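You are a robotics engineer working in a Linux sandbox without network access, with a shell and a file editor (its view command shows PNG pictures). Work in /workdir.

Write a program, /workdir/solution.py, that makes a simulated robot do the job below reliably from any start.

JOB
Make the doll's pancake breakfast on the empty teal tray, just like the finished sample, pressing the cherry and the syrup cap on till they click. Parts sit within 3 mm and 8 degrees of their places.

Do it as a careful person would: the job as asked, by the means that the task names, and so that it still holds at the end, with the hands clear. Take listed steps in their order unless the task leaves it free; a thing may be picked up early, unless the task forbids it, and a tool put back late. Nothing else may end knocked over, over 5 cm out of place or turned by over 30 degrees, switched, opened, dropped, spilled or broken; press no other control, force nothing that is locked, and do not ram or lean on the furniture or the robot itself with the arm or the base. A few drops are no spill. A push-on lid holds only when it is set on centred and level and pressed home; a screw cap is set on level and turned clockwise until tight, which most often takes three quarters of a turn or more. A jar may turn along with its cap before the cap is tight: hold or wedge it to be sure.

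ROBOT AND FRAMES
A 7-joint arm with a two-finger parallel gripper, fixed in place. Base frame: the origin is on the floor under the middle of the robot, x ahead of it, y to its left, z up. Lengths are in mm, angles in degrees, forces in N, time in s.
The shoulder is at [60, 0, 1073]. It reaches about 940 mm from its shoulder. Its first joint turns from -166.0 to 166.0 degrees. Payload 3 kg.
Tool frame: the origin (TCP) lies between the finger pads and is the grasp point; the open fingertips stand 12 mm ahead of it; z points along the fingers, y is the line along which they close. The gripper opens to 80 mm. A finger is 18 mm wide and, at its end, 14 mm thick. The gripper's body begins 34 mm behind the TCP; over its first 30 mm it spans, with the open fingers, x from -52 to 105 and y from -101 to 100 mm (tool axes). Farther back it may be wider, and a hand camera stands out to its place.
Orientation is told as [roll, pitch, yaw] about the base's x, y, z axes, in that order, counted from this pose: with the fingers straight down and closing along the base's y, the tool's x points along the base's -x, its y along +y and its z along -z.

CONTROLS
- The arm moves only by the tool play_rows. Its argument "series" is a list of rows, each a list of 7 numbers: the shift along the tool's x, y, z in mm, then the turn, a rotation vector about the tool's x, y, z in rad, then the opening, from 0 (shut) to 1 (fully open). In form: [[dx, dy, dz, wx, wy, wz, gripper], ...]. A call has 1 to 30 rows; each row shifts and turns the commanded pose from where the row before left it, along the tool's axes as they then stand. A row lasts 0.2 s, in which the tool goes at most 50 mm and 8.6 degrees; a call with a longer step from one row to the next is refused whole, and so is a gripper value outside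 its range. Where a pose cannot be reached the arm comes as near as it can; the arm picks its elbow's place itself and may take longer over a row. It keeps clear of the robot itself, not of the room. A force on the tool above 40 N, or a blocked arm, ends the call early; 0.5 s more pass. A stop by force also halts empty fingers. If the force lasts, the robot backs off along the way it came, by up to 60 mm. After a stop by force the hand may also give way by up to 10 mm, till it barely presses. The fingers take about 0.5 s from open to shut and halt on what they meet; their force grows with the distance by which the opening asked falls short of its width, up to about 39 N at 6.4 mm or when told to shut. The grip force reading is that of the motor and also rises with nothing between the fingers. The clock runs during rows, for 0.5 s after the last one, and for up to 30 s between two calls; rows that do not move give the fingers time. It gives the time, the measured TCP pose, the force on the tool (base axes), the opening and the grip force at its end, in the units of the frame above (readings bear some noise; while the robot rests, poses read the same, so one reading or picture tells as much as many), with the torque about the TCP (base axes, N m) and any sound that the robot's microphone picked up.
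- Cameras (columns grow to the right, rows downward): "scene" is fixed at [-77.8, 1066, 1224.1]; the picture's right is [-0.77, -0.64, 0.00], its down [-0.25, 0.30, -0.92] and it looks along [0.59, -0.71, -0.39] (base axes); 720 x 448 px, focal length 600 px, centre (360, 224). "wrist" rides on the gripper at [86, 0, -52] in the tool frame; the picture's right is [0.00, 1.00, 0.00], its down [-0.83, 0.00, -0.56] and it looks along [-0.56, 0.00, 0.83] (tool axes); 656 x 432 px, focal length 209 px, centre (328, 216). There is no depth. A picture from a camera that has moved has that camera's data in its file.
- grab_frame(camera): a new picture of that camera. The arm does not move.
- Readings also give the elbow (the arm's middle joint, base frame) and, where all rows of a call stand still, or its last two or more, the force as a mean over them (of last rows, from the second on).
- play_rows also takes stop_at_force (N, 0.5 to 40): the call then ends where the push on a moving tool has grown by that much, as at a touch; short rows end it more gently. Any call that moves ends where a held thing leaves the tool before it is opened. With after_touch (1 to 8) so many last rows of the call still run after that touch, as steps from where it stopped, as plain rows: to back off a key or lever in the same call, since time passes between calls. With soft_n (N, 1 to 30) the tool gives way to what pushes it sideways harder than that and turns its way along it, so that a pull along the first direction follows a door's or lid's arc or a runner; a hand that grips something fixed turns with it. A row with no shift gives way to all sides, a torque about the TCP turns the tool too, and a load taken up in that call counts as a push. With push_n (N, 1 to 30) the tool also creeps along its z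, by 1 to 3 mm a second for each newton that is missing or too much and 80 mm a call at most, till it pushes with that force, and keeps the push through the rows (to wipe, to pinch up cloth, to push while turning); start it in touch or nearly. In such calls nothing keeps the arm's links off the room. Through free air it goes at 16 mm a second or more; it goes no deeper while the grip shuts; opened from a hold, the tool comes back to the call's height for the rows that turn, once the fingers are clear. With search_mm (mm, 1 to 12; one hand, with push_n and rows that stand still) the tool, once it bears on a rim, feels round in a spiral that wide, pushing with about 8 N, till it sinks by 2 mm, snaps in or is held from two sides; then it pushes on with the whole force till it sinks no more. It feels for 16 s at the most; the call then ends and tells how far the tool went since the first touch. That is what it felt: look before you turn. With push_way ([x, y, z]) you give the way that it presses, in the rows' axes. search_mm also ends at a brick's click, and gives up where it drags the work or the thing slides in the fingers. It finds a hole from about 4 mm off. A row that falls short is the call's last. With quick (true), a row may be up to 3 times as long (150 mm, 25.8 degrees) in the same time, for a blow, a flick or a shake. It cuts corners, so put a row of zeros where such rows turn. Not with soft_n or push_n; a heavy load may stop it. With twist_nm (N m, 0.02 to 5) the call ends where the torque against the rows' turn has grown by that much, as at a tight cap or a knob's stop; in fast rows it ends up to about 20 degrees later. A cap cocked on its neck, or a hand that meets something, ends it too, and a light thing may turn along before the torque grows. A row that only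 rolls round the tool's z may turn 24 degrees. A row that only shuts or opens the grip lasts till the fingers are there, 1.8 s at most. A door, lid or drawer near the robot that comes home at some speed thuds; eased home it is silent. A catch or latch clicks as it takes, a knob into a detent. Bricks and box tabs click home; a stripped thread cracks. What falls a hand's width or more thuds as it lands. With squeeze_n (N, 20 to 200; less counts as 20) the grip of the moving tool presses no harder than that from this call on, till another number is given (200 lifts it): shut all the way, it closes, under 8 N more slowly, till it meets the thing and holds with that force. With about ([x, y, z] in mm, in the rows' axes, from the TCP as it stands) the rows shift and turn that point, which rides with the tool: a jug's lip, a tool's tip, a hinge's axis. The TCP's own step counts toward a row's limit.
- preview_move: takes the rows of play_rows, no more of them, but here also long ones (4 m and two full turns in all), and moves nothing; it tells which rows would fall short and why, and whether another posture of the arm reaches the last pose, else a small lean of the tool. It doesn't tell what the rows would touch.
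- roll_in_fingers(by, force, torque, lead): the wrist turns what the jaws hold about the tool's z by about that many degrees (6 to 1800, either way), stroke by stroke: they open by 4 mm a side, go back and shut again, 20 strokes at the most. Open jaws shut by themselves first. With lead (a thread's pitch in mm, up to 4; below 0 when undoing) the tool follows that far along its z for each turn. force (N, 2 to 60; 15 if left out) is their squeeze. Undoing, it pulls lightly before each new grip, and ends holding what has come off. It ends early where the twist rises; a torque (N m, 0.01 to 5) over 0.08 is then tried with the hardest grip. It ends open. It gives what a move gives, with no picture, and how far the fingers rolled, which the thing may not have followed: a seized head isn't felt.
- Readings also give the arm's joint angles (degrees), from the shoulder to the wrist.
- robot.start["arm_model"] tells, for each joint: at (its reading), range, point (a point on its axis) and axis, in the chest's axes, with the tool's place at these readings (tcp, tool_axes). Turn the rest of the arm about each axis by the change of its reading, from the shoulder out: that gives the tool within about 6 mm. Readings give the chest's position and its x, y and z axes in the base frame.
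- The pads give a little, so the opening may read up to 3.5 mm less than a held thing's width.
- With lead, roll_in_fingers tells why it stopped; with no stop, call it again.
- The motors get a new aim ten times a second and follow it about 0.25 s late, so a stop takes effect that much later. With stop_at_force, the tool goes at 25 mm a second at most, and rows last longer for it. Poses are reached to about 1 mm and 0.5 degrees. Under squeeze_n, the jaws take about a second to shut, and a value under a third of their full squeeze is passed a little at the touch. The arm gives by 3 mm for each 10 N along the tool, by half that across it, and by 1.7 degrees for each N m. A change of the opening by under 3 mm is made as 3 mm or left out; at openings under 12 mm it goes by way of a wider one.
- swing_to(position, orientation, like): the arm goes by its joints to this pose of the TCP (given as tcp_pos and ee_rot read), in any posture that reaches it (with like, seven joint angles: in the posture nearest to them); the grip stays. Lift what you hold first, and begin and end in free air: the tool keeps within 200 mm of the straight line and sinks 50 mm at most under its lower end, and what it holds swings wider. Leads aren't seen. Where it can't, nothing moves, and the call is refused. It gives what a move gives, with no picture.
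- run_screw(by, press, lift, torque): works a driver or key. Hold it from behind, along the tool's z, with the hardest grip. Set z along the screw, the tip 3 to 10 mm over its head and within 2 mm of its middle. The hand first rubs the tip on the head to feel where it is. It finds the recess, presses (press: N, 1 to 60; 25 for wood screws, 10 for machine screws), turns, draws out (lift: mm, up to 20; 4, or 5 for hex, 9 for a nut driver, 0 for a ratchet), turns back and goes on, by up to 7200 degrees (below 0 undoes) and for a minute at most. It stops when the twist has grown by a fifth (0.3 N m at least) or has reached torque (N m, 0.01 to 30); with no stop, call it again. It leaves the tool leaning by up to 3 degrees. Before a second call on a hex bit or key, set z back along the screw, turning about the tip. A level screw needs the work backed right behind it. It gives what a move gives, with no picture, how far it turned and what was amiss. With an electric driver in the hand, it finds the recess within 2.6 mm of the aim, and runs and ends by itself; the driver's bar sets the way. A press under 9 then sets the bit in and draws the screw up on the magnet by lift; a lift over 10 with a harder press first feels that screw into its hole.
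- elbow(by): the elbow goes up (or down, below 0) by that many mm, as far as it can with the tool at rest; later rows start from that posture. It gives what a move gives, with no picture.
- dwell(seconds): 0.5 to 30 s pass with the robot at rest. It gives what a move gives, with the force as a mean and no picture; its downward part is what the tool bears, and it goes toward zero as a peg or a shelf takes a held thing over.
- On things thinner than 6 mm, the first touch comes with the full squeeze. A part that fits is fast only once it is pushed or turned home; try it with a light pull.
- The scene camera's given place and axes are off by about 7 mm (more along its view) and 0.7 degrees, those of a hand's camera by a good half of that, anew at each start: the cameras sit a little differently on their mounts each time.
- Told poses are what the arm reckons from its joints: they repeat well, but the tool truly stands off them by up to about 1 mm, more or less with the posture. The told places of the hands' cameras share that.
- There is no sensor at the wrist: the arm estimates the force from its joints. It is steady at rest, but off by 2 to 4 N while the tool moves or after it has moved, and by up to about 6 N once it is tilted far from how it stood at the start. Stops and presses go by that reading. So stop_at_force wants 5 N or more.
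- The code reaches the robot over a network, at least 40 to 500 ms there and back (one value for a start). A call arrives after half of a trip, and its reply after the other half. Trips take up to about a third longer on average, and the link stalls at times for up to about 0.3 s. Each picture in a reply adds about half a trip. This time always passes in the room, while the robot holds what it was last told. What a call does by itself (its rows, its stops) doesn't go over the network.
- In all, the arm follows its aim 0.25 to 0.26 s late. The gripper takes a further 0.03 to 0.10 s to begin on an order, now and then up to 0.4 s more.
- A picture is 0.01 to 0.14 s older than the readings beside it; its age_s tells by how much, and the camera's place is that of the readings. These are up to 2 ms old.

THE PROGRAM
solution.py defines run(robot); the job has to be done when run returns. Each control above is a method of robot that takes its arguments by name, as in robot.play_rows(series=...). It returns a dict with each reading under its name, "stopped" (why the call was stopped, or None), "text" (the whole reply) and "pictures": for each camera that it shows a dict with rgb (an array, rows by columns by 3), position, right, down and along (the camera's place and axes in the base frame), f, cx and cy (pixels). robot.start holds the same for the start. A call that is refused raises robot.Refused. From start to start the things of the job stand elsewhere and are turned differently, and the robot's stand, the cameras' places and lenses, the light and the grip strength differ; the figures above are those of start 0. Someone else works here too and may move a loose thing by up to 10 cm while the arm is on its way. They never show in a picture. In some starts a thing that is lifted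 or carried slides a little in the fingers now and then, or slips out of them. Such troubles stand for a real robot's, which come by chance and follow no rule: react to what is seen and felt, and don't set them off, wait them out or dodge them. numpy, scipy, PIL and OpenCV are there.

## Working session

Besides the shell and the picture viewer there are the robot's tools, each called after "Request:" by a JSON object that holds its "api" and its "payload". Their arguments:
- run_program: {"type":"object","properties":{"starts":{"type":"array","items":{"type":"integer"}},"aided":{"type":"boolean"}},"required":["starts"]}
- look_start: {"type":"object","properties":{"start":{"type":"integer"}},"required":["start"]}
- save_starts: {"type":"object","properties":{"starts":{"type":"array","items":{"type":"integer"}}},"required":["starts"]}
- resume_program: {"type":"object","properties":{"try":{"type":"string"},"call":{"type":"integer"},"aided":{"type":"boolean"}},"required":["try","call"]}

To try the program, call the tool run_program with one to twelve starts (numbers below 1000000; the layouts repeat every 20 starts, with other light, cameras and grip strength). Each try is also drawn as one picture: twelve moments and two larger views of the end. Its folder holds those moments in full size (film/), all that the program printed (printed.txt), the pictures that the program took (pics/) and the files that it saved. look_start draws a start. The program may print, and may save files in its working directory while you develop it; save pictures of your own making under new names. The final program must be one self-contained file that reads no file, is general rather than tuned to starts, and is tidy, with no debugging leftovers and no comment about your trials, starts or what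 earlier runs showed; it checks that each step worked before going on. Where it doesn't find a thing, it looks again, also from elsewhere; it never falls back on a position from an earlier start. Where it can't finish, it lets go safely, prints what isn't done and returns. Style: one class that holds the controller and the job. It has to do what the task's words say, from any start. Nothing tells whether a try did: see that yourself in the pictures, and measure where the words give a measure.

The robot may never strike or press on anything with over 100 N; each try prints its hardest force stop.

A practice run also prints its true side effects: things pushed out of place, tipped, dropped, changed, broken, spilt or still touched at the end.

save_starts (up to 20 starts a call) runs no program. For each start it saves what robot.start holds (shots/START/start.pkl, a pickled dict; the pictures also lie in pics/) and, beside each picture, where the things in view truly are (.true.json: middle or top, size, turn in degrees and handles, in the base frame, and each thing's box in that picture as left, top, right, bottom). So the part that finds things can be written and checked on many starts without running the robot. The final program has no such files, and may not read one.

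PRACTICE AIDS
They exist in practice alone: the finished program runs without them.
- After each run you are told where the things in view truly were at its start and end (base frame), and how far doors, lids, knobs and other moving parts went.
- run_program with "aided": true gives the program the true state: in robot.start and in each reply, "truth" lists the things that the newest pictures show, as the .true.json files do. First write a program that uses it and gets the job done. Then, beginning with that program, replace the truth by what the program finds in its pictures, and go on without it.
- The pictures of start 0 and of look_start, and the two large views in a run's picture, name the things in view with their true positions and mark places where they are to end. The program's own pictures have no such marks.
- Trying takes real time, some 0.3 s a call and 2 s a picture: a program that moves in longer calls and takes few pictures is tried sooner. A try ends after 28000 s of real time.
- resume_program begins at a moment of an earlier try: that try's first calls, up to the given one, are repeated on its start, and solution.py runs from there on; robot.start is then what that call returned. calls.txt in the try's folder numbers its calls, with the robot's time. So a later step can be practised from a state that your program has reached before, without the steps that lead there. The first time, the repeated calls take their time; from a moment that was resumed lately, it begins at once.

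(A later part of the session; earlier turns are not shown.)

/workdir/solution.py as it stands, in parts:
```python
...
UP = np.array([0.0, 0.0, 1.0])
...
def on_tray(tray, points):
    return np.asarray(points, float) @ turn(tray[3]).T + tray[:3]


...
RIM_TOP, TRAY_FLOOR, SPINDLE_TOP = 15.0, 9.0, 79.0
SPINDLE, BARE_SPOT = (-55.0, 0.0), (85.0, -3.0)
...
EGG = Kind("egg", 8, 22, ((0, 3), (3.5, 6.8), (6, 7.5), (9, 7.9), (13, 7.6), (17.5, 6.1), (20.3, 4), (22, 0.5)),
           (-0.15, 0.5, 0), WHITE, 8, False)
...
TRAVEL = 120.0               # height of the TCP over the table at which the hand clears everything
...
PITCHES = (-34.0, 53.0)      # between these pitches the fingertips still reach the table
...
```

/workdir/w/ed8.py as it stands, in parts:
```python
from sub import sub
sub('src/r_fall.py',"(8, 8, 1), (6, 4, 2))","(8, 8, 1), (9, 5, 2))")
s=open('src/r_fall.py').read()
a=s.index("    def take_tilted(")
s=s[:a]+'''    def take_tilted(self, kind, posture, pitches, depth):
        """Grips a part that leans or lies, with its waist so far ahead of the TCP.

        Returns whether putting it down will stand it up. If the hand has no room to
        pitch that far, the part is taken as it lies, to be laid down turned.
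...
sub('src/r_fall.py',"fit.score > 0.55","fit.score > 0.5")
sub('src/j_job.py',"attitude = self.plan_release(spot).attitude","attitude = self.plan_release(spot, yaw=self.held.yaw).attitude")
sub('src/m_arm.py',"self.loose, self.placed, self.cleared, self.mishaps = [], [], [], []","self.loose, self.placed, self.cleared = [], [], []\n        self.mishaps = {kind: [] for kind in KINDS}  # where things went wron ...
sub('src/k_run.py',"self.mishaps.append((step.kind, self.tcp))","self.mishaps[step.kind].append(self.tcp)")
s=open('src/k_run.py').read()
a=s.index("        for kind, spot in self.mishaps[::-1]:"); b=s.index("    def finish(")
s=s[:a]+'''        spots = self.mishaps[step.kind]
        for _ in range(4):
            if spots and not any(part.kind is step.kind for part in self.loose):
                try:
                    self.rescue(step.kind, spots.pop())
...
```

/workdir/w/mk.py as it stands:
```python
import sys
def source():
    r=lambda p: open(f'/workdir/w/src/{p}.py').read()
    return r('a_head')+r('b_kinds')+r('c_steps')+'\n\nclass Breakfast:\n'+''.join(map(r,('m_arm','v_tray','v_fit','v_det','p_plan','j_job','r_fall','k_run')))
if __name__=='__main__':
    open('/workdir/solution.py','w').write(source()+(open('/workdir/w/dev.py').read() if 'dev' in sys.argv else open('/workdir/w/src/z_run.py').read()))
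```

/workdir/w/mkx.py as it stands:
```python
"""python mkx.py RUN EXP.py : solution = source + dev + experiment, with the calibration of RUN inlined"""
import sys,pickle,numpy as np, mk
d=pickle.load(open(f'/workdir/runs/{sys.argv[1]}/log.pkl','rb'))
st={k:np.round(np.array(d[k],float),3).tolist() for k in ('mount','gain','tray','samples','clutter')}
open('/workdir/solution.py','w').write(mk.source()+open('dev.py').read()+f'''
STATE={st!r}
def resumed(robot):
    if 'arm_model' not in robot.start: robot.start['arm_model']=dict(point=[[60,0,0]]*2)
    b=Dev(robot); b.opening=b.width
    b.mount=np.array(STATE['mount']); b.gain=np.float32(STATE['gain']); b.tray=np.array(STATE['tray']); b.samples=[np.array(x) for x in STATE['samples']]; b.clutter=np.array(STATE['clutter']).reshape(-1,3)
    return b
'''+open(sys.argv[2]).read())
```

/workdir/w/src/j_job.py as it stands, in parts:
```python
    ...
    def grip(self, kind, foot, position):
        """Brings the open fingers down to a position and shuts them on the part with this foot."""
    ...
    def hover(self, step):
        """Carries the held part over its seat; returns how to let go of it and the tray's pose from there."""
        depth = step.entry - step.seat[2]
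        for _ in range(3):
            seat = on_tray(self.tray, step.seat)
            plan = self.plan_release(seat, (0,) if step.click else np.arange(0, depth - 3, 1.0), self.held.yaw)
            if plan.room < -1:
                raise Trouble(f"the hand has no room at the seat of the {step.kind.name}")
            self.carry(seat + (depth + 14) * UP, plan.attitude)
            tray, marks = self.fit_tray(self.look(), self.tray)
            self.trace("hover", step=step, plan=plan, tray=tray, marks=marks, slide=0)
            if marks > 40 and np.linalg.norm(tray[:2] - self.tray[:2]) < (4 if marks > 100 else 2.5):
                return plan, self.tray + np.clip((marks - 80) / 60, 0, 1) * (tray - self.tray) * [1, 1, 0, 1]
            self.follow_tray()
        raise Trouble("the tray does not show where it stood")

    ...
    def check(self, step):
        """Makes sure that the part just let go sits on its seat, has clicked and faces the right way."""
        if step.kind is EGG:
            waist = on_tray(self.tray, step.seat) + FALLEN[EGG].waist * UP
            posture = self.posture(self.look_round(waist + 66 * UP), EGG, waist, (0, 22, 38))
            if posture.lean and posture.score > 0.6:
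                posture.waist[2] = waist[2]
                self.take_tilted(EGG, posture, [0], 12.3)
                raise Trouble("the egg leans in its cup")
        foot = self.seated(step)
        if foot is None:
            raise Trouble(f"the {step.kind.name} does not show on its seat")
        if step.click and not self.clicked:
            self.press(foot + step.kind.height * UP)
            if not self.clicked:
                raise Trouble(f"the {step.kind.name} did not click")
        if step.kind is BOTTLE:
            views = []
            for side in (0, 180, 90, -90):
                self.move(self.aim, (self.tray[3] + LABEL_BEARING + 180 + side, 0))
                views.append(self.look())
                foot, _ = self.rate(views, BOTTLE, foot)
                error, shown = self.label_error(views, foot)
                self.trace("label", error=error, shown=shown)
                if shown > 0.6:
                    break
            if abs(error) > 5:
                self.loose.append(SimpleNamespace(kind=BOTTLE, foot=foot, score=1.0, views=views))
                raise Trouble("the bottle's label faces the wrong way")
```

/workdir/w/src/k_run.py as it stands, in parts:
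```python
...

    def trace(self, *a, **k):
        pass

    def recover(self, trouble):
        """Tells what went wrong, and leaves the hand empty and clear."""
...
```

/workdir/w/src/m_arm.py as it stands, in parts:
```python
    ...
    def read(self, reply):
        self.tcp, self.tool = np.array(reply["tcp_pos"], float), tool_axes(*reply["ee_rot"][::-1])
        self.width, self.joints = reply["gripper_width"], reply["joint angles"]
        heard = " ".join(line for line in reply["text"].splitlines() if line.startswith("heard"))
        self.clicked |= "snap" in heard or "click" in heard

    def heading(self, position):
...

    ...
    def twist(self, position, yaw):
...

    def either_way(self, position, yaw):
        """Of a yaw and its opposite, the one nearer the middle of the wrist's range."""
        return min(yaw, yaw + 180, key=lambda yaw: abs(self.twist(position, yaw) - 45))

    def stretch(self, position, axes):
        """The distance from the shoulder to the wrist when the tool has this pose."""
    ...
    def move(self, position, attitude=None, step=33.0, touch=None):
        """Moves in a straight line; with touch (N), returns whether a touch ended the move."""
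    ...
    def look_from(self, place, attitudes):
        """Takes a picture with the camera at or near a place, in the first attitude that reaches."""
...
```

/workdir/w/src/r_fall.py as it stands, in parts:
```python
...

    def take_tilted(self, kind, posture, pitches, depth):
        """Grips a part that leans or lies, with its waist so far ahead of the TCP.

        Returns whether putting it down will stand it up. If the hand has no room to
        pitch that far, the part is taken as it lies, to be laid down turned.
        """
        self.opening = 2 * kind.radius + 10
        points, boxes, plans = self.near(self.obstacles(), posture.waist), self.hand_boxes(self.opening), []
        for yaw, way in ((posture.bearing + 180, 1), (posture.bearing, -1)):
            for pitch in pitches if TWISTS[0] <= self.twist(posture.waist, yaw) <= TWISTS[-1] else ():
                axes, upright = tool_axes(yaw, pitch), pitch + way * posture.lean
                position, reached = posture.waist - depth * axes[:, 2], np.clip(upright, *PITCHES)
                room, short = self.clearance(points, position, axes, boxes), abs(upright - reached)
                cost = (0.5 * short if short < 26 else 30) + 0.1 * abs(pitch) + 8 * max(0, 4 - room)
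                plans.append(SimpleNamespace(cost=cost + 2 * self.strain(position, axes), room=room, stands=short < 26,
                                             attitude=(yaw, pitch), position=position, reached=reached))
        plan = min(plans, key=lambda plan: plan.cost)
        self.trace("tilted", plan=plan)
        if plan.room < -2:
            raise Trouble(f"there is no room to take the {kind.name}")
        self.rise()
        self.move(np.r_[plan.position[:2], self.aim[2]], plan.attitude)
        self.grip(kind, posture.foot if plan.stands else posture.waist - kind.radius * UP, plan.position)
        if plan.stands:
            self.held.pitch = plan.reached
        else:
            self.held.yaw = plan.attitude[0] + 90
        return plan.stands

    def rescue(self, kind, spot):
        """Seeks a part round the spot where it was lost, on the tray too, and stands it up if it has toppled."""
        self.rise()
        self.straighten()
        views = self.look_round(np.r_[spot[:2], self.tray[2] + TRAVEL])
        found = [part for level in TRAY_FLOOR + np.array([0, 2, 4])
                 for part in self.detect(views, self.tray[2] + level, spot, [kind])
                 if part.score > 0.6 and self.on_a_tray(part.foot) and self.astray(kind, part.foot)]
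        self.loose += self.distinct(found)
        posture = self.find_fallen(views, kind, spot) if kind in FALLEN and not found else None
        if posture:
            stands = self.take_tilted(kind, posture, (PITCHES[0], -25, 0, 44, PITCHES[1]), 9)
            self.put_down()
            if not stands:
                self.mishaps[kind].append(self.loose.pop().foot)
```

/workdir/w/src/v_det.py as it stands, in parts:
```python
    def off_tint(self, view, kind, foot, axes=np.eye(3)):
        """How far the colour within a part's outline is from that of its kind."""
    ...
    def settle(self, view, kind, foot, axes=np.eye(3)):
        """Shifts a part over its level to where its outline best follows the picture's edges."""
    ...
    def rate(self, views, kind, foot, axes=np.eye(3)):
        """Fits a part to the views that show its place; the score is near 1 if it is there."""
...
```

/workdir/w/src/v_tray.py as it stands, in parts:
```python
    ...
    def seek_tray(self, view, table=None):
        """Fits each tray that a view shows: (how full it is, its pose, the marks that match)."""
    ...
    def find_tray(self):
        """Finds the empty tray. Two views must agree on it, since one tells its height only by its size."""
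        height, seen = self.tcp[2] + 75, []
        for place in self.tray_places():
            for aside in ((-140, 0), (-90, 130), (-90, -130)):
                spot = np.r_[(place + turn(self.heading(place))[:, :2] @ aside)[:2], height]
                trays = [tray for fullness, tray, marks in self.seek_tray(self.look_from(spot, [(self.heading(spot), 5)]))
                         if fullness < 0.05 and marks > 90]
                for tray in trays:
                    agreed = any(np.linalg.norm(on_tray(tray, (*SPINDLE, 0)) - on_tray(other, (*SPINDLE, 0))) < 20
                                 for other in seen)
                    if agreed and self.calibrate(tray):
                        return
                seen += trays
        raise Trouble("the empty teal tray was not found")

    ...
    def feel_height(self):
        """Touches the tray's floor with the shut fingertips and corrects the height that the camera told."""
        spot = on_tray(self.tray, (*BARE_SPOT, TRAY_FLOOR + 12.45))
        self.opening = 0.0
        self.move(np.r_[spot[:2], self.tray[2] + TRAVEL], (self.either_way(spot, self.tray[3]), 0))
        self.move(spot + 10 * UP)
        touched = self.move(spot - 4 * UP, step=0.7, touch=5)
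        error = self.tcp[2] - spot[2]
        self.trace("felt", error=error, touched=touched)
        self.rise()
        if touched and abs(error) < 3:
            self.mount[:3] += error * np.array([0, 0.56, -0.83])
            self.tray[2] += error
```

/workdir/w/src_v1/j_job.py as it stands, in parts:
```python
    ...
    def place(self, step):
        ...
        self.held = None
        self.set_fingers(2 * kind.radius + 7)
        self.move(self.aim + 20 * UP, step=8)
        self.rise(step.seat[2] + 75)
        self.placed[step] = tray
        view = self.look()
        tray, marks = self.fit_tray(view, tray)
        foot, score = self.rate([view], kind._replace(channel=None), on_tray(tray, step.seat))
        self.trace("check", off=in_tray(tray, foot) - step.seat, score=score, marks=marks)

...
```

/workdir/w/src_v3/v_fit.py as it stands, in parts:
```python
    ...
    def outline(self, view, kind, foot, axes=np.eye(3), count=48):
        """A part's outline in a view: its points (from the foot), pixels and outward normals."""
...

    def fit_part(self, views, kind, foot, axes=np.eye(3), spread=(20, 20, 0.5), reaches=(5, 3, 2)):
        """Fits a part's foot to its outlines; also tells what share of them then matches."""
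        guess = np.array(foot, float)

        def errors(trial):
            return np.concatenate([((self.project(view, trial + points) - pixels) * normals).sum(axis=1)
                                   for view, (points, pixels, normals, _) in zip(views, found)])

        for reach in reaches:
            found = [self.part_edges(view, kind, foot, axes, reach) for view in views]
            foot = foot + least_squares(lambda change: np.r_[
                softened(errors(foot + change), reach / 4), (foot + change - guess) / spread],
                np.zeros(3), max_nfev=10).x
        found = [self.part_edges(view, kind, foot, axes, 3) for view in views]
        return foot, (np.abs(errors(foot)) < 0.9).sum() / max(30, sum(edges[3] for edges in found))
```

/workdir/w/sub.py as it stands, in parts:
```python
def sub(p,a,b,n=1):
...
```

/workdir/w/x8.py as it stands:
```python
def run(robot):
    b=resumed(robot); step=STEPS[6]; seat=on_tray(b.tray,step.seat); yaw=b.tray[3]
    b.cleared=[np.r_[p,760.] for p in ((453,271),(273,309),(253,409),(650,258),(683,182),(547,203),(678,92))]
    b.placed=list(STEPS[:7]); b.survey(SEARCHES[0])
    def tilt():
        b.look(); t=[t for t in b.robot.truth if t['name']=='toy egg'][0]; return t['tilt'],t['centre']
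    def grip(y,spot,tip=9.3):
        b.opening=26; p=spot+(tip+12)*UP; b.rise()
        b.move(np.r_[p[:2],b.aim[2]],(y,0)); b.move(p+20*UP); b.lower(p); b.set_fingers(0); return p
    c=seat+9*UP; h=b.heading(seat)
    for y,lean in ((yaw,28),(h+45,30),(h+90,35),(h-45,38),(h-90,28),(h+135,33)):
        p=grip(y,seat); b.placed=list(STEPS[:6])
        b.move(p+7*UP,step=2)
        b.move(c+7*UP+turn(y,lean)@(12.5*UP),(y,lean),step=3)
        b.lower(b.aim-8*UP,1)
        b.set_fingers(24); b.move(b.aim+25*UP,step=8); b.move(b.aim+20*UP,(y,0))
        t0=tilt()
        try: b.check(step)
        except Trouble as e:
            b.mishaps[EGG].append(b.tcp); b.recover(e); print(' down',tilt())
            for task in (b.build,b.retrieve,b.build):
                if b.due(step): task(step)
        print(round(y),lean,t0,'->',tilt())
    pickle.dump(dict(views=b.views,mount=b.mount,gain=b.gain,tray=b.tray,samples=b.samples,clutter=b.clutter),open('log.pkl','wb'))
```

```bash
cd /workdir/w; cat src/v_det.py src/p_plan.py; ls /workdir/runs | tail -30
```

```text
    def off_tint(self, view, kind, foot, axes=np.eye(3)):
        """How far the colour within a part's outline is from that of its kind."""
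        pixels = self.outline(view, kind.body or kind, foot, axes, 16)[1]
        middle = pixels.mean(axis=0)
        inner = middle + np.array([0.3, 0.5, 0.7])[:, None, None] * (pixels - middle)
        red, green, blue = self.sample(view.rgb, inner, cv2.INTER_LINEAR).mean(axis=(0, 1)) + 3
        tint, (low, high) = np.log([green / red, green / blue]), np.transpose(kind.tint)
        return np.maximum(0, np.maximum(low - tint, tint - high)).sum()

    def blobs(self, view, kind, level):
        """Places on a level at which a patch of about a kind's size stands out in its channel."""
        place, cell = self.camera(view)[0], 2.0
        span = np.arange(-1, 1, cell / (1.3 * (place[2] - level))) * 1.3 * (place[2] - level)
        z, radius = np.mean(kind.profile, axis=0)[0], np.max(kind.profile, axis=0)[1]
        grid = np.dstack([*np.meshgrid(span + place[0], span + place[1]), np.full((len(span),) * 2, level + z)])
        pixels = self.project(view, grid)
        rgb = self.sample(view.rgb, pixels, cv2.INTER_LINEAR)
        image = rgb @ np.float32(kind.channel)
        inner, outer, light = (cv2.GaussianBlur(layer, (0, 0), share * radius / cell) for layer, share in
                               ((image, 0.55), (image, 0.9), (rgb.mean(axis=2), 1.0)))
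        answer = (inner - outer) / (light + 10)
        peaks = (answer == cv2.dilate(answer, np.ones((5, 5)))) & (answer > 0.06)
        peaks &= self.sample(view.free, pixels, cv2.INTER_NEAREST) > 0
        return grid[peaks] - z * UP

    def settle(self, view, kind, foot, axes=np.eye(3)):
        """Shifts a part over its level to where its outline best follows the picture's edges."""
        _, pixels, normals = self.outline(view, kind, foot, axes, 32)
        shifts = np.mgrid[-12:13, -12:13].reshape(2, -1).T
        inner, outer = (self.sample(view.rgb, shifts[:, None] + pixels + way * normals, cv2.INTER_LINEAR)
                        for way in (-1.2, 1.2))
        drop = (inner - outer) @ kind.channel
        best = shifts[(np.sign(drop) * np.sqrt(np.abs(drop))).sum(axis=1).argmax()]
        middle = axes[:, 2] * np.mean(kind.profile, axis=0)[0]
        return self.unproject(view, self.project(view, foot + middle) + best, (foot + middle)[2])[0] - middle

    def shows(self, view, kind, foot):
        """Whether a view looks at a part's place steeply enough, and past the hand."""
        ray = foot - self.camera(view)[0]
        return ((0.27 if kind.body else 0) <= np.linalg.norm(ray[:2]) / -ray[2] < 1.35
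                and self.visible(view, self.outline(view, kind, foot, count=16)[1]).mean() > 0.7)

    def rate(self, views, kind, foot, axes=np.eye(3)):
        """Fits a part to the views that show its place; the score is near 1 if it is there."""
        views = [view for view in views if self.shows(view, kind, foot)]
        if not views:
            return foot, 0.0
        foot, share = self.fit_part(views, kind, foot, axes, (5, 5, 0.05), (3, 2))
        tints = sorted(self.off_tint(view, kind, foot, axes) for view in views)
        return foot, share - 2 * np.mean(tints[:-1] or tints)  # glare may spoil one view

    def detect(self, views, level, centre=None, kinds=KINDS):
        """The parts that the views show upright on a level."""
        found = []
        for kind in kinds:
            tried = []
            for view in views:
                for foot in self.blobs(view, kind.body or kind, level):
                    if centre is not None and np.linalg.norm(foot - centre) > 130:
                        continue
                    foot = self.settle(view, kind, foot)
                    if self.off_tint(view, kind, foot) > 0.2 or any(
                            np.linalg.norm(foot - other) < 2.5 for other in tried):
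                        continue
                    foot, score = self.rate(views, kind, foot)
                    tried.append(foot)
                    if len(views) > 1 and sum(self.shows(other, kind, foot) for other in views) < 2:
                        score -= 0.25
                    found.append(SimpleNamespace(kind=kind, foot=foot, score=score, views=views))
        return found

    @staticmethod
    def distinct(parts):
        """Of parts that would overlap, keeps the surest."""
        kept = []
        for part in sorted(parts, key=lambda part: -part.score):
            if part.score > 0.45 and all(np.linalg.norm(part.foot - other.foot)
                                         > 0.8 * (part.kind.radius + other.kind.radius) for other in kept):
                kept.append(part)
        return kept

    def label_error(self, views, foot):
        """The turn that would make the bottle's print face like the sample's, and how well it shows."""
        angles = np.arange(360)
        ring, normals = circle(0, 0, BOTTLE.radius, 0, len(angles))
        ink, weight = np.zeros((2, len(angles))), np.full(len(angles), 1e-6)
        for view in views:
            pixels = self.project(view, foot + ring + np.arange(11.5, 23)[:, None, None] * UP)
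            green = self.sample(view.rgb, pixels)[..., 1] + 5
            dark = 1 - green / np.percentile(green, 75, axis=0)
            ray = self.camera(view)[0] - foot - ring - 17 * UP
            distance = np.linalg.norm(ray, axis=1)
            facing = np.maximum(0, (ray * normals).sum(axis=1) / distance - 0.25) * (150 / distance) ** 2
            facing *= self.visible(view, pixels[0]) & self.visible(view, pixels[-1])
            ink += facing * np.clip([dark[6:10].mean(axis=0), dark[2:5].mean(axis=0)], 0, 0.3)
            weight += facing
        ink, weight = ink / weight, np.minimum(weight, 0.3)
        # The word "syrup": its line of letters, and below that the tails of the y and the p.
        offsets = wrapped(angles - angles[:, None])
        line = np.clip((52 - np.abs(offsets)) / 12, 0, 1)
        tails = sum(np.exp(-((offsets - at) / 8) ** 2) for at in (-24, 30))
        best = (((ink[0] - 0.25 * line) ** 2 + (ink[1] - 0.25 * tails) ** 2) @ weight).argmin()
        return wrapped(self.tray[3] + LABEL_BEARING - best), line[best] @ weight / line[best].sum() / 0.3

    # ------------------------------------------------------------------ room for the hand

    @staticmethod
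    def hand_boxes(opening):
        """The hand as boxes (x, y and z ranges) in tool axes: pads, fingers, body, camera bar."""
        half = opening / 2
        return np.array([
            [(-9, 9), (half, half + 14.5), (-7, 12)], [(-9, 9), (-half - 14.5, -half), (-7, 12)],
            [(-11, 11), (half, half + 27), (-34, -7)], [(-11, 11), (-half - 27, -half), (-34, -7)],
            [(-26, 26), (-102, 102), (-75, -34)], [(-53, 108), (-22, 22), (-120, -50)]], float)

    @staticmethod
    def solid(kind, foot):
        """Points over the surface of an upright part."""
        profile = (kind.body or kind).profile
        heights, radii = np.transpose(profile if len(profile) > 2 else [(0, kind.radius)])
        rings = [(np.interp(z, heights, radii), z) for z in np.arange(kind.height, 0, -6)]
        rings += [(r, kind.height) for r in np.arange(rings[0][0] - 9, 0, -9)]
        return foot + np.vstack([circle(0, 0, r, z, 8 + int(r))[0] for r, z in rings])

    def kit(self, tray, steps):
        """Points over a tray's rim and spindle and over the parts that stand on it."""
        rim = [rectangle(-110 + inset, 110 - inset, -65 + inset, 65 - inset, RIM_TOP, 5)[0] for inset in (0, 4)]
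        spindle = [circle(*SPINDLE, 1.5, z, 4)[0] for z in np.arange(SPINDLE_TOP, RIM_TOP, -5)]
        return on_tray(tray, np.vstack(rim + spindle + [self.solid(step.kind, step.seat) for step in steps]))

    def obstacles(self, but=None):
        return np.vstack([self.clutter, self.kit(self.tray, self.placed),
                          *(self.kit(sample, STEPS) for sample in self.samples),
                          *(self.solid(part.kind, part.foot) for part in self.loose if part is not but)])

    @staticmethod
    def clearance(points, position, axes, boxes):
        """The least gap between the points and the hand's boxes; below 0 where they overlap."""
        local = ((points - position) @ axes)[:, None]
        beyond = np.maximum(boxes[..., 0] - local, local - boxes[..., 1])
        gaps = np.linalg.norm(np.maximum(beyond, 0), axis=2) + np.minimum(beyond.max(axis=2), 0)
        return gaps.min(initial=50.0)

    @staticmethod
    def near(points, spot, distance=150):
        return points[np.linalg.norm((points - spot)[:, :2], axis=1) < distance]

    def plan_grasp(self, part, seat, spin):
        """The attitude with most room round a part; with spin, one that lets it be turned so far."""
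        points, plans = self.obstacles(part), []
        around_part, around_seat = self.near(points, part.foot), self.near(points, seat)
        boxes = self.hand_boxes(2 * part.kind.radius + 10)
        for pitch in (0, 10, 20, 30, 40, 50):
            lean = np.radians(pitch)
            offset = (part.kind.tip + 12 * np.cos(lean) + 9 * np.sin(lean)) * UP
            for twist in TWISTS:
                attitude = (self.heading(part.foot) + twist, pitch)
                axes = tool_axes(*attitude)
                strain = max(self.strain(part.foot + lift, axes) for lift in (offset, TRAVEL * UP))
                if strain > 30:
                    continue
                room = self.clearance(around_part, part.foot + offset, axes, boxes)
                cost = (0.2 * pitch - min(room, 10) - 3 * min(room, 3) + 0.4 * strain
                        + 2 * max(0, strain - 20) + 0.005 * abs(twist - 45)
                        + 3 * sum(abs(wrapped(attitude[0] - yaw)) < 30 for yaw in self.tried))
                if spin is not None:
                    axes = tool_axes(attitude[0] + spin, pitch)
                    cost += 6 * (not TWISTS[0] <= self.twist(seat, attitude[0] + spin) <= TWISTS[-1]
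                                 or self.clearance(around_seat, seat + offset, axes, boxes) < 4)
                plans.append(SimpleNamespace(cost=cost, room=room, offset=offset, attitude=attitude))
        if not plans:
            raise Trouble(f"the {part.kind.name} is out of reach")
        return min(plans, key=lambda plan: plan.cost)

    def plan_release(self, seat, lifts=(0,), yaw=None):
        """The attitude with most room at a seat, near a yaw if given, and how far above it to let go."""
        points, plans = self.near(self.obstacles(), seat), []
        boxes = self.hand_boxes(2 * self.held.kind.radius + 7.5)
        inward = self.tray[:3] - seat
        for twist in np.array(TWISTS) + (0 if yaw is None else (self.twist(seat, yaw) + 2.5) % 5 - 2.5):
            attitude = (self.heading(seat) + twist, self.held.pitch)
            axes = tool_axes(*attitude)
            position = seat - axes @ self.held.foot
            for lift in lifts:
                room = self.clearance(points, position + lift * UP, axes, boxes)
                if room > 2:
                    break
            cost = (0.5 * lift - min(room, 6) - 3 * min(room, 2) - 0.02 * axes[:, 0] @ inward
                    + self.strain(position, axes)
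                    + 0.003 * abs(twist - self.twist(self.aim, self.bearing[0])))
            if yaw is not None:
                miss = abs(wrapped(attitude[0] - yaw))
                cost += min(miss, 5) + 0.02 * miss + 20 * (room < 2)
            plans.append(SimpleNamespace(cost=cost, room=room, lift=lift, attitude=attitude))
        return min(plans, key=lambda plan: plan.cost)
026_start3075
026_start3096
026_start311
026_start3117
026_start3138
026_start3159
026_start3180
026_start3201
026_start3222
027_start2084
028_start2084
029_start2084
030_start2084
031_start1058
031_start2063
031_start3159
031_start4000
031_start4021
031_start4042
031_start4064
031_start4085
031_start4106
031_start4127
031_start4148
031_start4169
032_start2084
033_start2084
034_start2084
035_start2084
036_start2084
```

```bash
cd /workdir/w; cp -r src src_v4; python - <<'E'
from sub import sub
sub('src/r_fall.py','''    def take_tilted(self, kind, posture, pitches, depth):''','''    def take_tilted(self, kind, posture, pitches, depth, spare):''')
sub('src/r_fall.py','''        """Grips a part that leans or lies, with its waist so far ahead of the TCP.

        Returns whether putting it down will stand it up. If the hand has no room to
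        pitch that far, the part is taken as it lies, to be laid down turned.
        """
        self.opening = 2 * kind.radius + 10''','''        """Grips a part that leans or lies, its waist depth ahead of the TCP, the fingers opened spare wider.

        Returns whether putting it down will stand it up. If the hand has no room to
        pitch that far, the part is taken as it lies, to be laid down turned.
        """
        self.opening = 2 * kind.radius + spare''')
sub('src/r_fall.py','''(PITCHES[0], -25, 0, 44, PITCHES[1]), 9)''','''(PITCHES[0], -25, 0, 44, PITCHES[1]), 9, 10)''')
sub('src/j_job.py','''self.take_tilted(EGG, posture, [0], 12.3)''','''self.take_tilted(EGG, posture, [0], 13.2, 6)''')
sub('x8.py','''    def grip(y,spot,tip=9.3):
        b.opening=26;''','''    def grip(y,spot,tip=10.2):
        b.opening=22;''')
sub('x8.py','''(12.5*UP)''','''(13.2*UP)''')
sub('x8.py','''((yaw,28),(h+45,30),(h+90,35),(h-45,38),(h-90,28),(h+135,33))''','''((yaw,28),(h+45,30),(h+90,35),(h-45,38))''')
E
python mkx.py 023_start2084 x8.py; tail -32 /workdir/solution.py
```

```text
    Dev(robot).run()

STATE={'mount': [-0.513, -4.376, 3.64, 0.589, 0.188, 0.293], 'gain': [1.171, 1.328, 1.364], 'tray': [381.329, 439.191, 759.65, 314.943], 'samples': [[154.047, 691.366, 759.655, 315.359]], 'clutter': [[363.323, 660.806, 817.65], [363.323, 660.806, 827.65], [367.569, 665.046, 817.65], [367.569, 665.046, 827.65], [371.814, 669.286, 817.65], [371.814, 669.286, 827.65], [359.073, 648.081, 797.65], [363.318, 652.321, 797.65], [363.318, 652.321, 827.65], [367.563, 656.561, 797.65], [367.563, 656.561, 807.65], [367.563, 656.561, 817.65], [367.563, 656.561, 827.65], [371.809, 660.801, 797.65], [371.809, 660.801, 807.65], [371.809, 660.801, 817.65], [371.809, 660.801, 827.65], [371.809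, 660.801, 837.65], [376.054, 665.041, 807.65], [376.054, 665.041, 817.65], [376.054, 665.041, 827.65], [380.299, 669.281, 807.65], [380.299, 669.281, 817.65], [380.299, 669.281, 827.65], [363.313, 643.835, 797.65], [367.558, 648.075, 797.65], [367.558, 648.075, 827.65], [367.558, 648.075, 837.65], [371.803, 652.315, 797.65], [371.803, 652.315, 807.65], [371.803, 652.315, 817.65], [371.803, 652.315, 827.65], [371.803, 652.315, 837.65], [376.049, 656.555, 797.65], [376.049, 656.555, 807.65], [376.049, 656.555, 817.65], [376.049, 656.555, 837.65], [380.294, 660.795, 797.65], [380.294, 660.795, 807.65], [380.294, 660.795, 817.65], [380.294, 660.795, 827.65], [384.539, 665.035, 817.65], [384.539, 665.035, 827.65], [363.307, 635.35, 807.65], [367.553, 639.59, 797.65], [371.798, 643.83, 797.65], [376.043, 648.07, 817.65], [376.043, 648.07, 827.65], [376.043, 648.07, 837.65], [380.289, 652.31, 817.65], [380.289, 652.31, 837.65], [384.534, 656.55, 827.65], [371.793, 635.345, 797.65], [376.038, 639.585, 797.65], [384.529, 648.065, 827.65]]}
def resumed(robot):
    if 'arm_model' not in robot.start: robot.start['arm_model']=dict(point=[[60,0,0]]*2)
    b=Dev(robot); b.opening=b.width
    b.mount=np.array(STATE['mount']); b.gain=np.float32(STATE['gain']); b.tray=np.array(STATE['tray']); b.samples=[np.array(x) for x in STATE['samples']]; b.clutter=np.array(STATE['clutter']).reshape(-1,3)
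    return b
def run(robot):
    b=resumed(robot); step=STEPS[6]; seat=on_tray(b.tray,step.seat); yaw=b.tray[3]
    b.cleared=[np.r_[p,760.] for p in ((453,271),(273,309),(253,409),(650,258),(683,182),(547,203),(678,92))]
    b.placed=list(STEPS[:7]); b.survey(SEARCHES[0])
    def tilt():
        b.look(); t=[t for t in b.robot.truth if t['name']=='toy egg'][0]; return t['tilt'],t['centre']
    def grip(y,spot,tip=10.2):
        b.opening=22; p=spot+(tip+12)*UP; b.rise()
        b.move(np.r_[p[:2],b.aim[2]],(y,0)); b.move(p+20*UP); b.lower(p); b.set_fingers(0); return p
    c=seat+9*UP; h=b.heading(seat)
    for y,lean in ((yaw,28),(h+45,30),(h+90,35),(h-45,38)):
        p=grip(y,seat); b.placed=list(STEPS[:6])
        b.move(p+7*UP,step=2)
        b.move(c+7*UP+turn(y,lean)@(13.2*UP),(y,lean),step=3)
        b.lower(b.aim-8*UP,1)
        b.set_fingers(24); b.move(b.aim+25*UP,step=8); b.move(b.aim+20*UP,(y,0))
        t0=tilt()
        try: b.check(step)
        except Trouble as e:
            b.mishaps[EGG].append(b.tcp); b.recover(e); print(' down',tilt())
            for task in (b.build,b.retrieve,b.build):
                if b.due(step): task(step)
        print(round(y),lean,t0,'->',tilt())
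    pickle.dump(dict(views=b.views,mount=b.mount,gain=b.gain,tray=b.tray,samples=b.samples,clutter=b.clutter),open('log.pkl','wb'))
```

Request:
{"api": "resume_program", "payload": {"try": "023_start2084", "call": 192, "aided": true}}

```text
start 2084: the program ran to its end; ended at 948 s after 279 calls; force stops 0; side effects: none; picture: runs/037_start2084/film.png
truly, at the start (base frame, mm): doll breakfast tray middle [382.0, 439.0, 799.0], turned -45.0 degrees; large foam pancake middle [300.0, 583.0, 764.0], turned -30.0 degrees; large foam pancake middle [619.0, 46.0, 764.0], turned 35.0 degrees; medium foam pancake middle [377.0, 229.0, 764.0], turned 138.0 degrees; medium foam pancake middle [213.0, 505.0, 764.0], turned 54.0 degrees; small foam pancake middle [517.0, 331.0, 764.0], turned -69.0 degrees; small foam pancake middle [446.0, 172.0, 764.0], turned 36.0 degrees; foam cream swirl middle [198.0, 384.0, 765.0], turned -79.0 degrees; toy strawberry middle [453.0, 271.0, 770.0], turned -35.0 degrees; toy strawberry middle [273.0, 309.0, 770.0], turned 145.0 degrees; toy strawberry middle [253.0, 409.0, 770.0], turned 52.0 degrees; doll egg cup middle [650.0, 258.0, 770.0], turned -177.0 degrees; toy egg middle [683.0, 182.0, 771.0], turned 34.0 degrees; toy juice tumbler middle [547.0, 203.0, 776.0], turned 3.0 degrees; toy syrup bottle middle [678.0, 92.0, 781.0], turned -76.0 degrees; toy cherry middle [145.0, 482.0, 768.0], turned -87.0 degrees
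truly, at the end (base frame, mm): doll breakfast tray middle [382.0, 439.0, 799.0], turned -45.0 degrees; large foam pancake middle [300.0, 583.0, 764.0], turned -30.0 degrees; large foam pancake middle [619.0, 46.0, 764.0], turned 35.0 degrees; medium foam pancake middle [377.0, 229.0, 764.0], turned 138.0 degrees; medium foam pancake middle [213.0, 505.0, 764.0], turned 54.0 degrees; small foam pancake middle [517.0, 331.0, 764.0], turned -69.0 degrees; small foam pancake middle [446.0, 172.0, 764.0], turned 36.0 degrees; foam cream swirl middle [198.0, 384.0, 765.0], turned -79.0 degrees; toy strawberry middle [360.0, 400.0, 781.0], turned 114.0 degrees; toy strawberry middle [385.0, 375.0, 781.0], turned -2.0 degrees; toy strawberry middle [411.0, 349.0, 781.0], turned -103.0 degrees; doll egg cup middle [418.0, 405.0, 779.0], turned 144.0 degrees; toy egg middle [418.0, 406.0, 791.0], turned 101.0 degrees; toy juice tumbler middle [470.0, 407.0, 785.0], turned -80.0 degrees; toy syrup bottle middle [422.0, 456.0, 790.0], turned -43.0 degrees; toy cherry middle [145.0, 482.0, 768.0], turned -87.0 degrees
the egg leans in its cup
 down (0, [649.0, 258.0, 771.0])
315 28 (32, [419.0, 403.0, 791.0]) -> (0, [418.0, 405.0, 791.0])
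the egg leans in its cup
 down (0, [649.0, 259.0, 771.0])
94 30 (29, [417.0, 407.0, 791.0]) -> (0, [418.0, 406.0, 791.0])
the egg leans in its cup
 down (0, [650.0, 259.0, 771.0])
139 35 (40, [417.0, 406.0, 791.0]) -> (0, [418.0, 406.0, 791.0])
the egg leans in its cup
 down (0, [650.0, 259.0, 771.0])
4 38 (54, [420.0, 405.0, 792.0]) -> (0, [418.0, 406.0, 791.0])
```

```bash
cd /workdir/w; grep -n "settle(\|\.rate(\|off_tint(\|fit_part(\|outline(" src/*.py | grep -v "def " | cut -c1-170; awk 'length>120 {print FILENAME": "FNR": "length}' src/*.py
```

```text
src/j_job.py:44:                part.foot, score = self.rate(views, part.kind, part.foot)
src/j_job.py:84:        part.foot, _ = self.rate(views, kind, part.foot)
src/j_job.py:85:        self.trace("near", foot=part.foot, kind=kind, scores=[self.rate([view], kind, part.foot)[1] for view in views])
src/j_job.py:86:        if self.rate([view for view in views if self.shows(view, kind, part.foot)][-1:], kind, part.foot)[1] < 0.3:
src/j_job.py:228:            foot, score = self.rate([view], step.kind._replace(channel=None), on_tray(tray, step.seat))
src/j_job.py:258:                foot, _ = self.rate(views, BOTTLE, foot)
src/r_fall.py:19:                foot, share = self.fit_part(views, shape, waist - height * axes[:, 2], axes, (8, 8, 1), (9, 5, 2))
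src/r_fall.py:38:                         and self.astray(kind, foot) and self.off_tint(view, ball, foot) < 0.3]
src/v_det.py:4:        pixels = self.outline(view, kind.body or kind, foot, axes, 16)[1]
src/v_det.py:29:        _, pixels, normals = self.outline(view, kind, foot, axes, 32)
src/v_det.py:42:                and self.visible(view, self.outline(view, kind, foot, count=16)[1]).mean() > 0.7)
src/v_det.py:49:        foot, share = self.fit_part(views, kind, foot, axes, (5, 5, 0.05), (3, 2))
src/v_det.py:50:        tints = sorted(self.off_tint(view, kind, foot, axes) for view in views)
src/v_det.py:62:                    foot = self.settle(view, kind, foot)
src/v_det.py:63:                    if self.off_tint(view, kind, foot) > 0.2 or any(
src/v_det.py:66:                    foot, score = self.rate(views, kind, foot)
src/v_fit.py:22:        points, pixels, normals = self.outline(view, kind, foot, axes)
src/r_fall.py: 23: 199
src/v_tray.py: 161: 122
```

```bash
cd /workdir/w; python - <<'E'
from sub import sub
f='src/v_det.py'
sub(f,'def off_tint(self, view, kind, foot, axes=np.eye(3)):','def off_tint(self, view, kind, foot):')
sub(f,'self.outline(view, kind.body or kind, foot, axes, 16)[1]','self.outline(view, kind.body or kind, foot, count=16)[1]')
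sub(f,'def settle(self, view, kind, foot, axes=np.eye(3)):','def settle(self, view, kind, foot):')
sub(f,'self.outline(view, kind, foot, axes, 32)','self.outline(view, kind, foot, count=32)')
sub(f,'middle = axes[:, 2] * np.mean(kind.profile, axis=0)[0]','middle = np.mean(kind.profile, axis=0)[0] * UP')
sub(f,'def rate(self, views, kind, foot, axes=np.eye(3)):','def rate(self, views, kind, foot):')
sub(f,'"""Fits a part to the views that show its place;','"""Fits an upright part to the views that show its place;')
sub(f,'self.fit_part(views, kind, foot, axes, (5, 5, 0.05), (3, 2))','self.fit_part(views, kind, foot, np.eye(3), (5, 5, 0.05), (3, 2))')
sub(f,'self.off_tint(view, kind, foot, axes) for view','self.off_tint(view, kind, foot) for view')
sub('src/v_fit.py','def fit_part(self, views, kind, foot, axes=np.eye(3), spread=(20, 20, 0.5), reaches=(5, 3, 2)):','def fit_part(self, views, kind, foot, axes, spread, reaches):')
sub('src/v_tray.py','''                trays = [tray for fullness, tray, marks in self.seek_tray(self.look_from(spot, [(self.heading(spot), 5)]))
                         if fullness < 0.05 and marks > 90]
''','''                view = self.look_from(spot, [(self.heading(spot), 5)])
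                trays = [tray for fullness, tray, marks in self.seek_tray(view) if fullness < 0.05 and marks > 90]
''')
sub('src/v_tray.py','''        spot = on_tray(self.tray, (*BARE_SPOT, TRAY_FLOOR + 12.45))
        self.opening = 0.0
        self.move(np.r_[spot[:2], self.tray[2] + TRAVEL], (self.either_way(spot, self.tray[3]), 0))
''','''        spot = on_tray(self.tray, (*BARE_SPOT, TRAY_FLOOR + 12.45))
        yaw = min(self.tray[3], self.tray[3] + 180, key=lambda yaw: abs(self.twist(spot, yaw) - 45))
        self.opening = 0.0
        self.move(np.r_[spot[:2], self.tray[2] + TRAVEL], (yaw, 0))
''')
sub('src/m_arm.py','''    def either_way(self, position, yaw):
        """Of a yaw and its opposite, the one nearer the middle of the wrist's range."""
        return min(yaw, yaw + 180, key=lambda yaw: abs(self.twist(position, yaw) - 45))

''','')
sub('src/j_job.py',', marks=marks, slide=0)',', marks=marks)')
sub('src/k_run.py','''    def trace(self, *a, **k):
        pass

''','')
open('mk.py','w').write('''import sys,re
def source():
    r=lambda p: open(f'/workdir/w/src/{p}.py').read()
    return r('a_head')+r('b_kinds')+r('c_steps')+'\\n\\nclass Breakfast:\\n'+''.join(map(r,('m_arm','v_tray','v_fit','v_det','p_plan','j_job','r_fall','k_run')))
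if __name__=='__main__':
    if 'dev' in sys.argv: text=source()+open('/workdir/w/dev.py').read()
    else: text=re.sub(r'(?m)^ *self\\.trace\\(.*\\n','',source())+open('/workdir/w/src/z_run.py').read()
    open('/workdir/solution.py','w').write(text)
''')
E
python mk.py; python -m py_compile ../solution.py; grep -n trace ../solution.py; awk 'length>120 {print FNR": "length}' ../solution.py; wc -l ../solution.py
python - <<'E'
import ast,re
src=open('/workdir/solution.py').read(); t=ast.parse(src)
# unused methods/constants/locals
names=[n.name for n in ast.walk(t) if isinstance(n,ast.FunctionDef)]
print([n for n in names if len(re.findall(r'\b'+n+r'\b',src))<2])
print([c for c in set(re.findall(r'\b[A-Z_]{3,}\b',src)) if len(re.findall(r'\b'+c+r'\b',src))<2])
for f in ast.walk(t):
    if isinstance(f,ast.FunctionDef):
        st={n.id for n in ast.walk(f) if isinstance(n,ast.Name) and isinstance(n.ctx,ast.Store)}|{a.arg for a in f.args.args}
        ld={n.id for n in ast.walk(f) if isinstance(n,ast.Name) and isinstance(n.ctx,ast.Load)}
        u=st-ld-{'_','self'}
        if u: print(f.name,u)
E
python mk.py dev
```

```text
1175 ../solution.py
['__init__']
['BORDER_REPLICATE', 'MORPH_CLOSE', 'CHAIN_APPROX_SIMPLE', 'RETR_EXTERNAL', 'INTER_CUBIC']
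```

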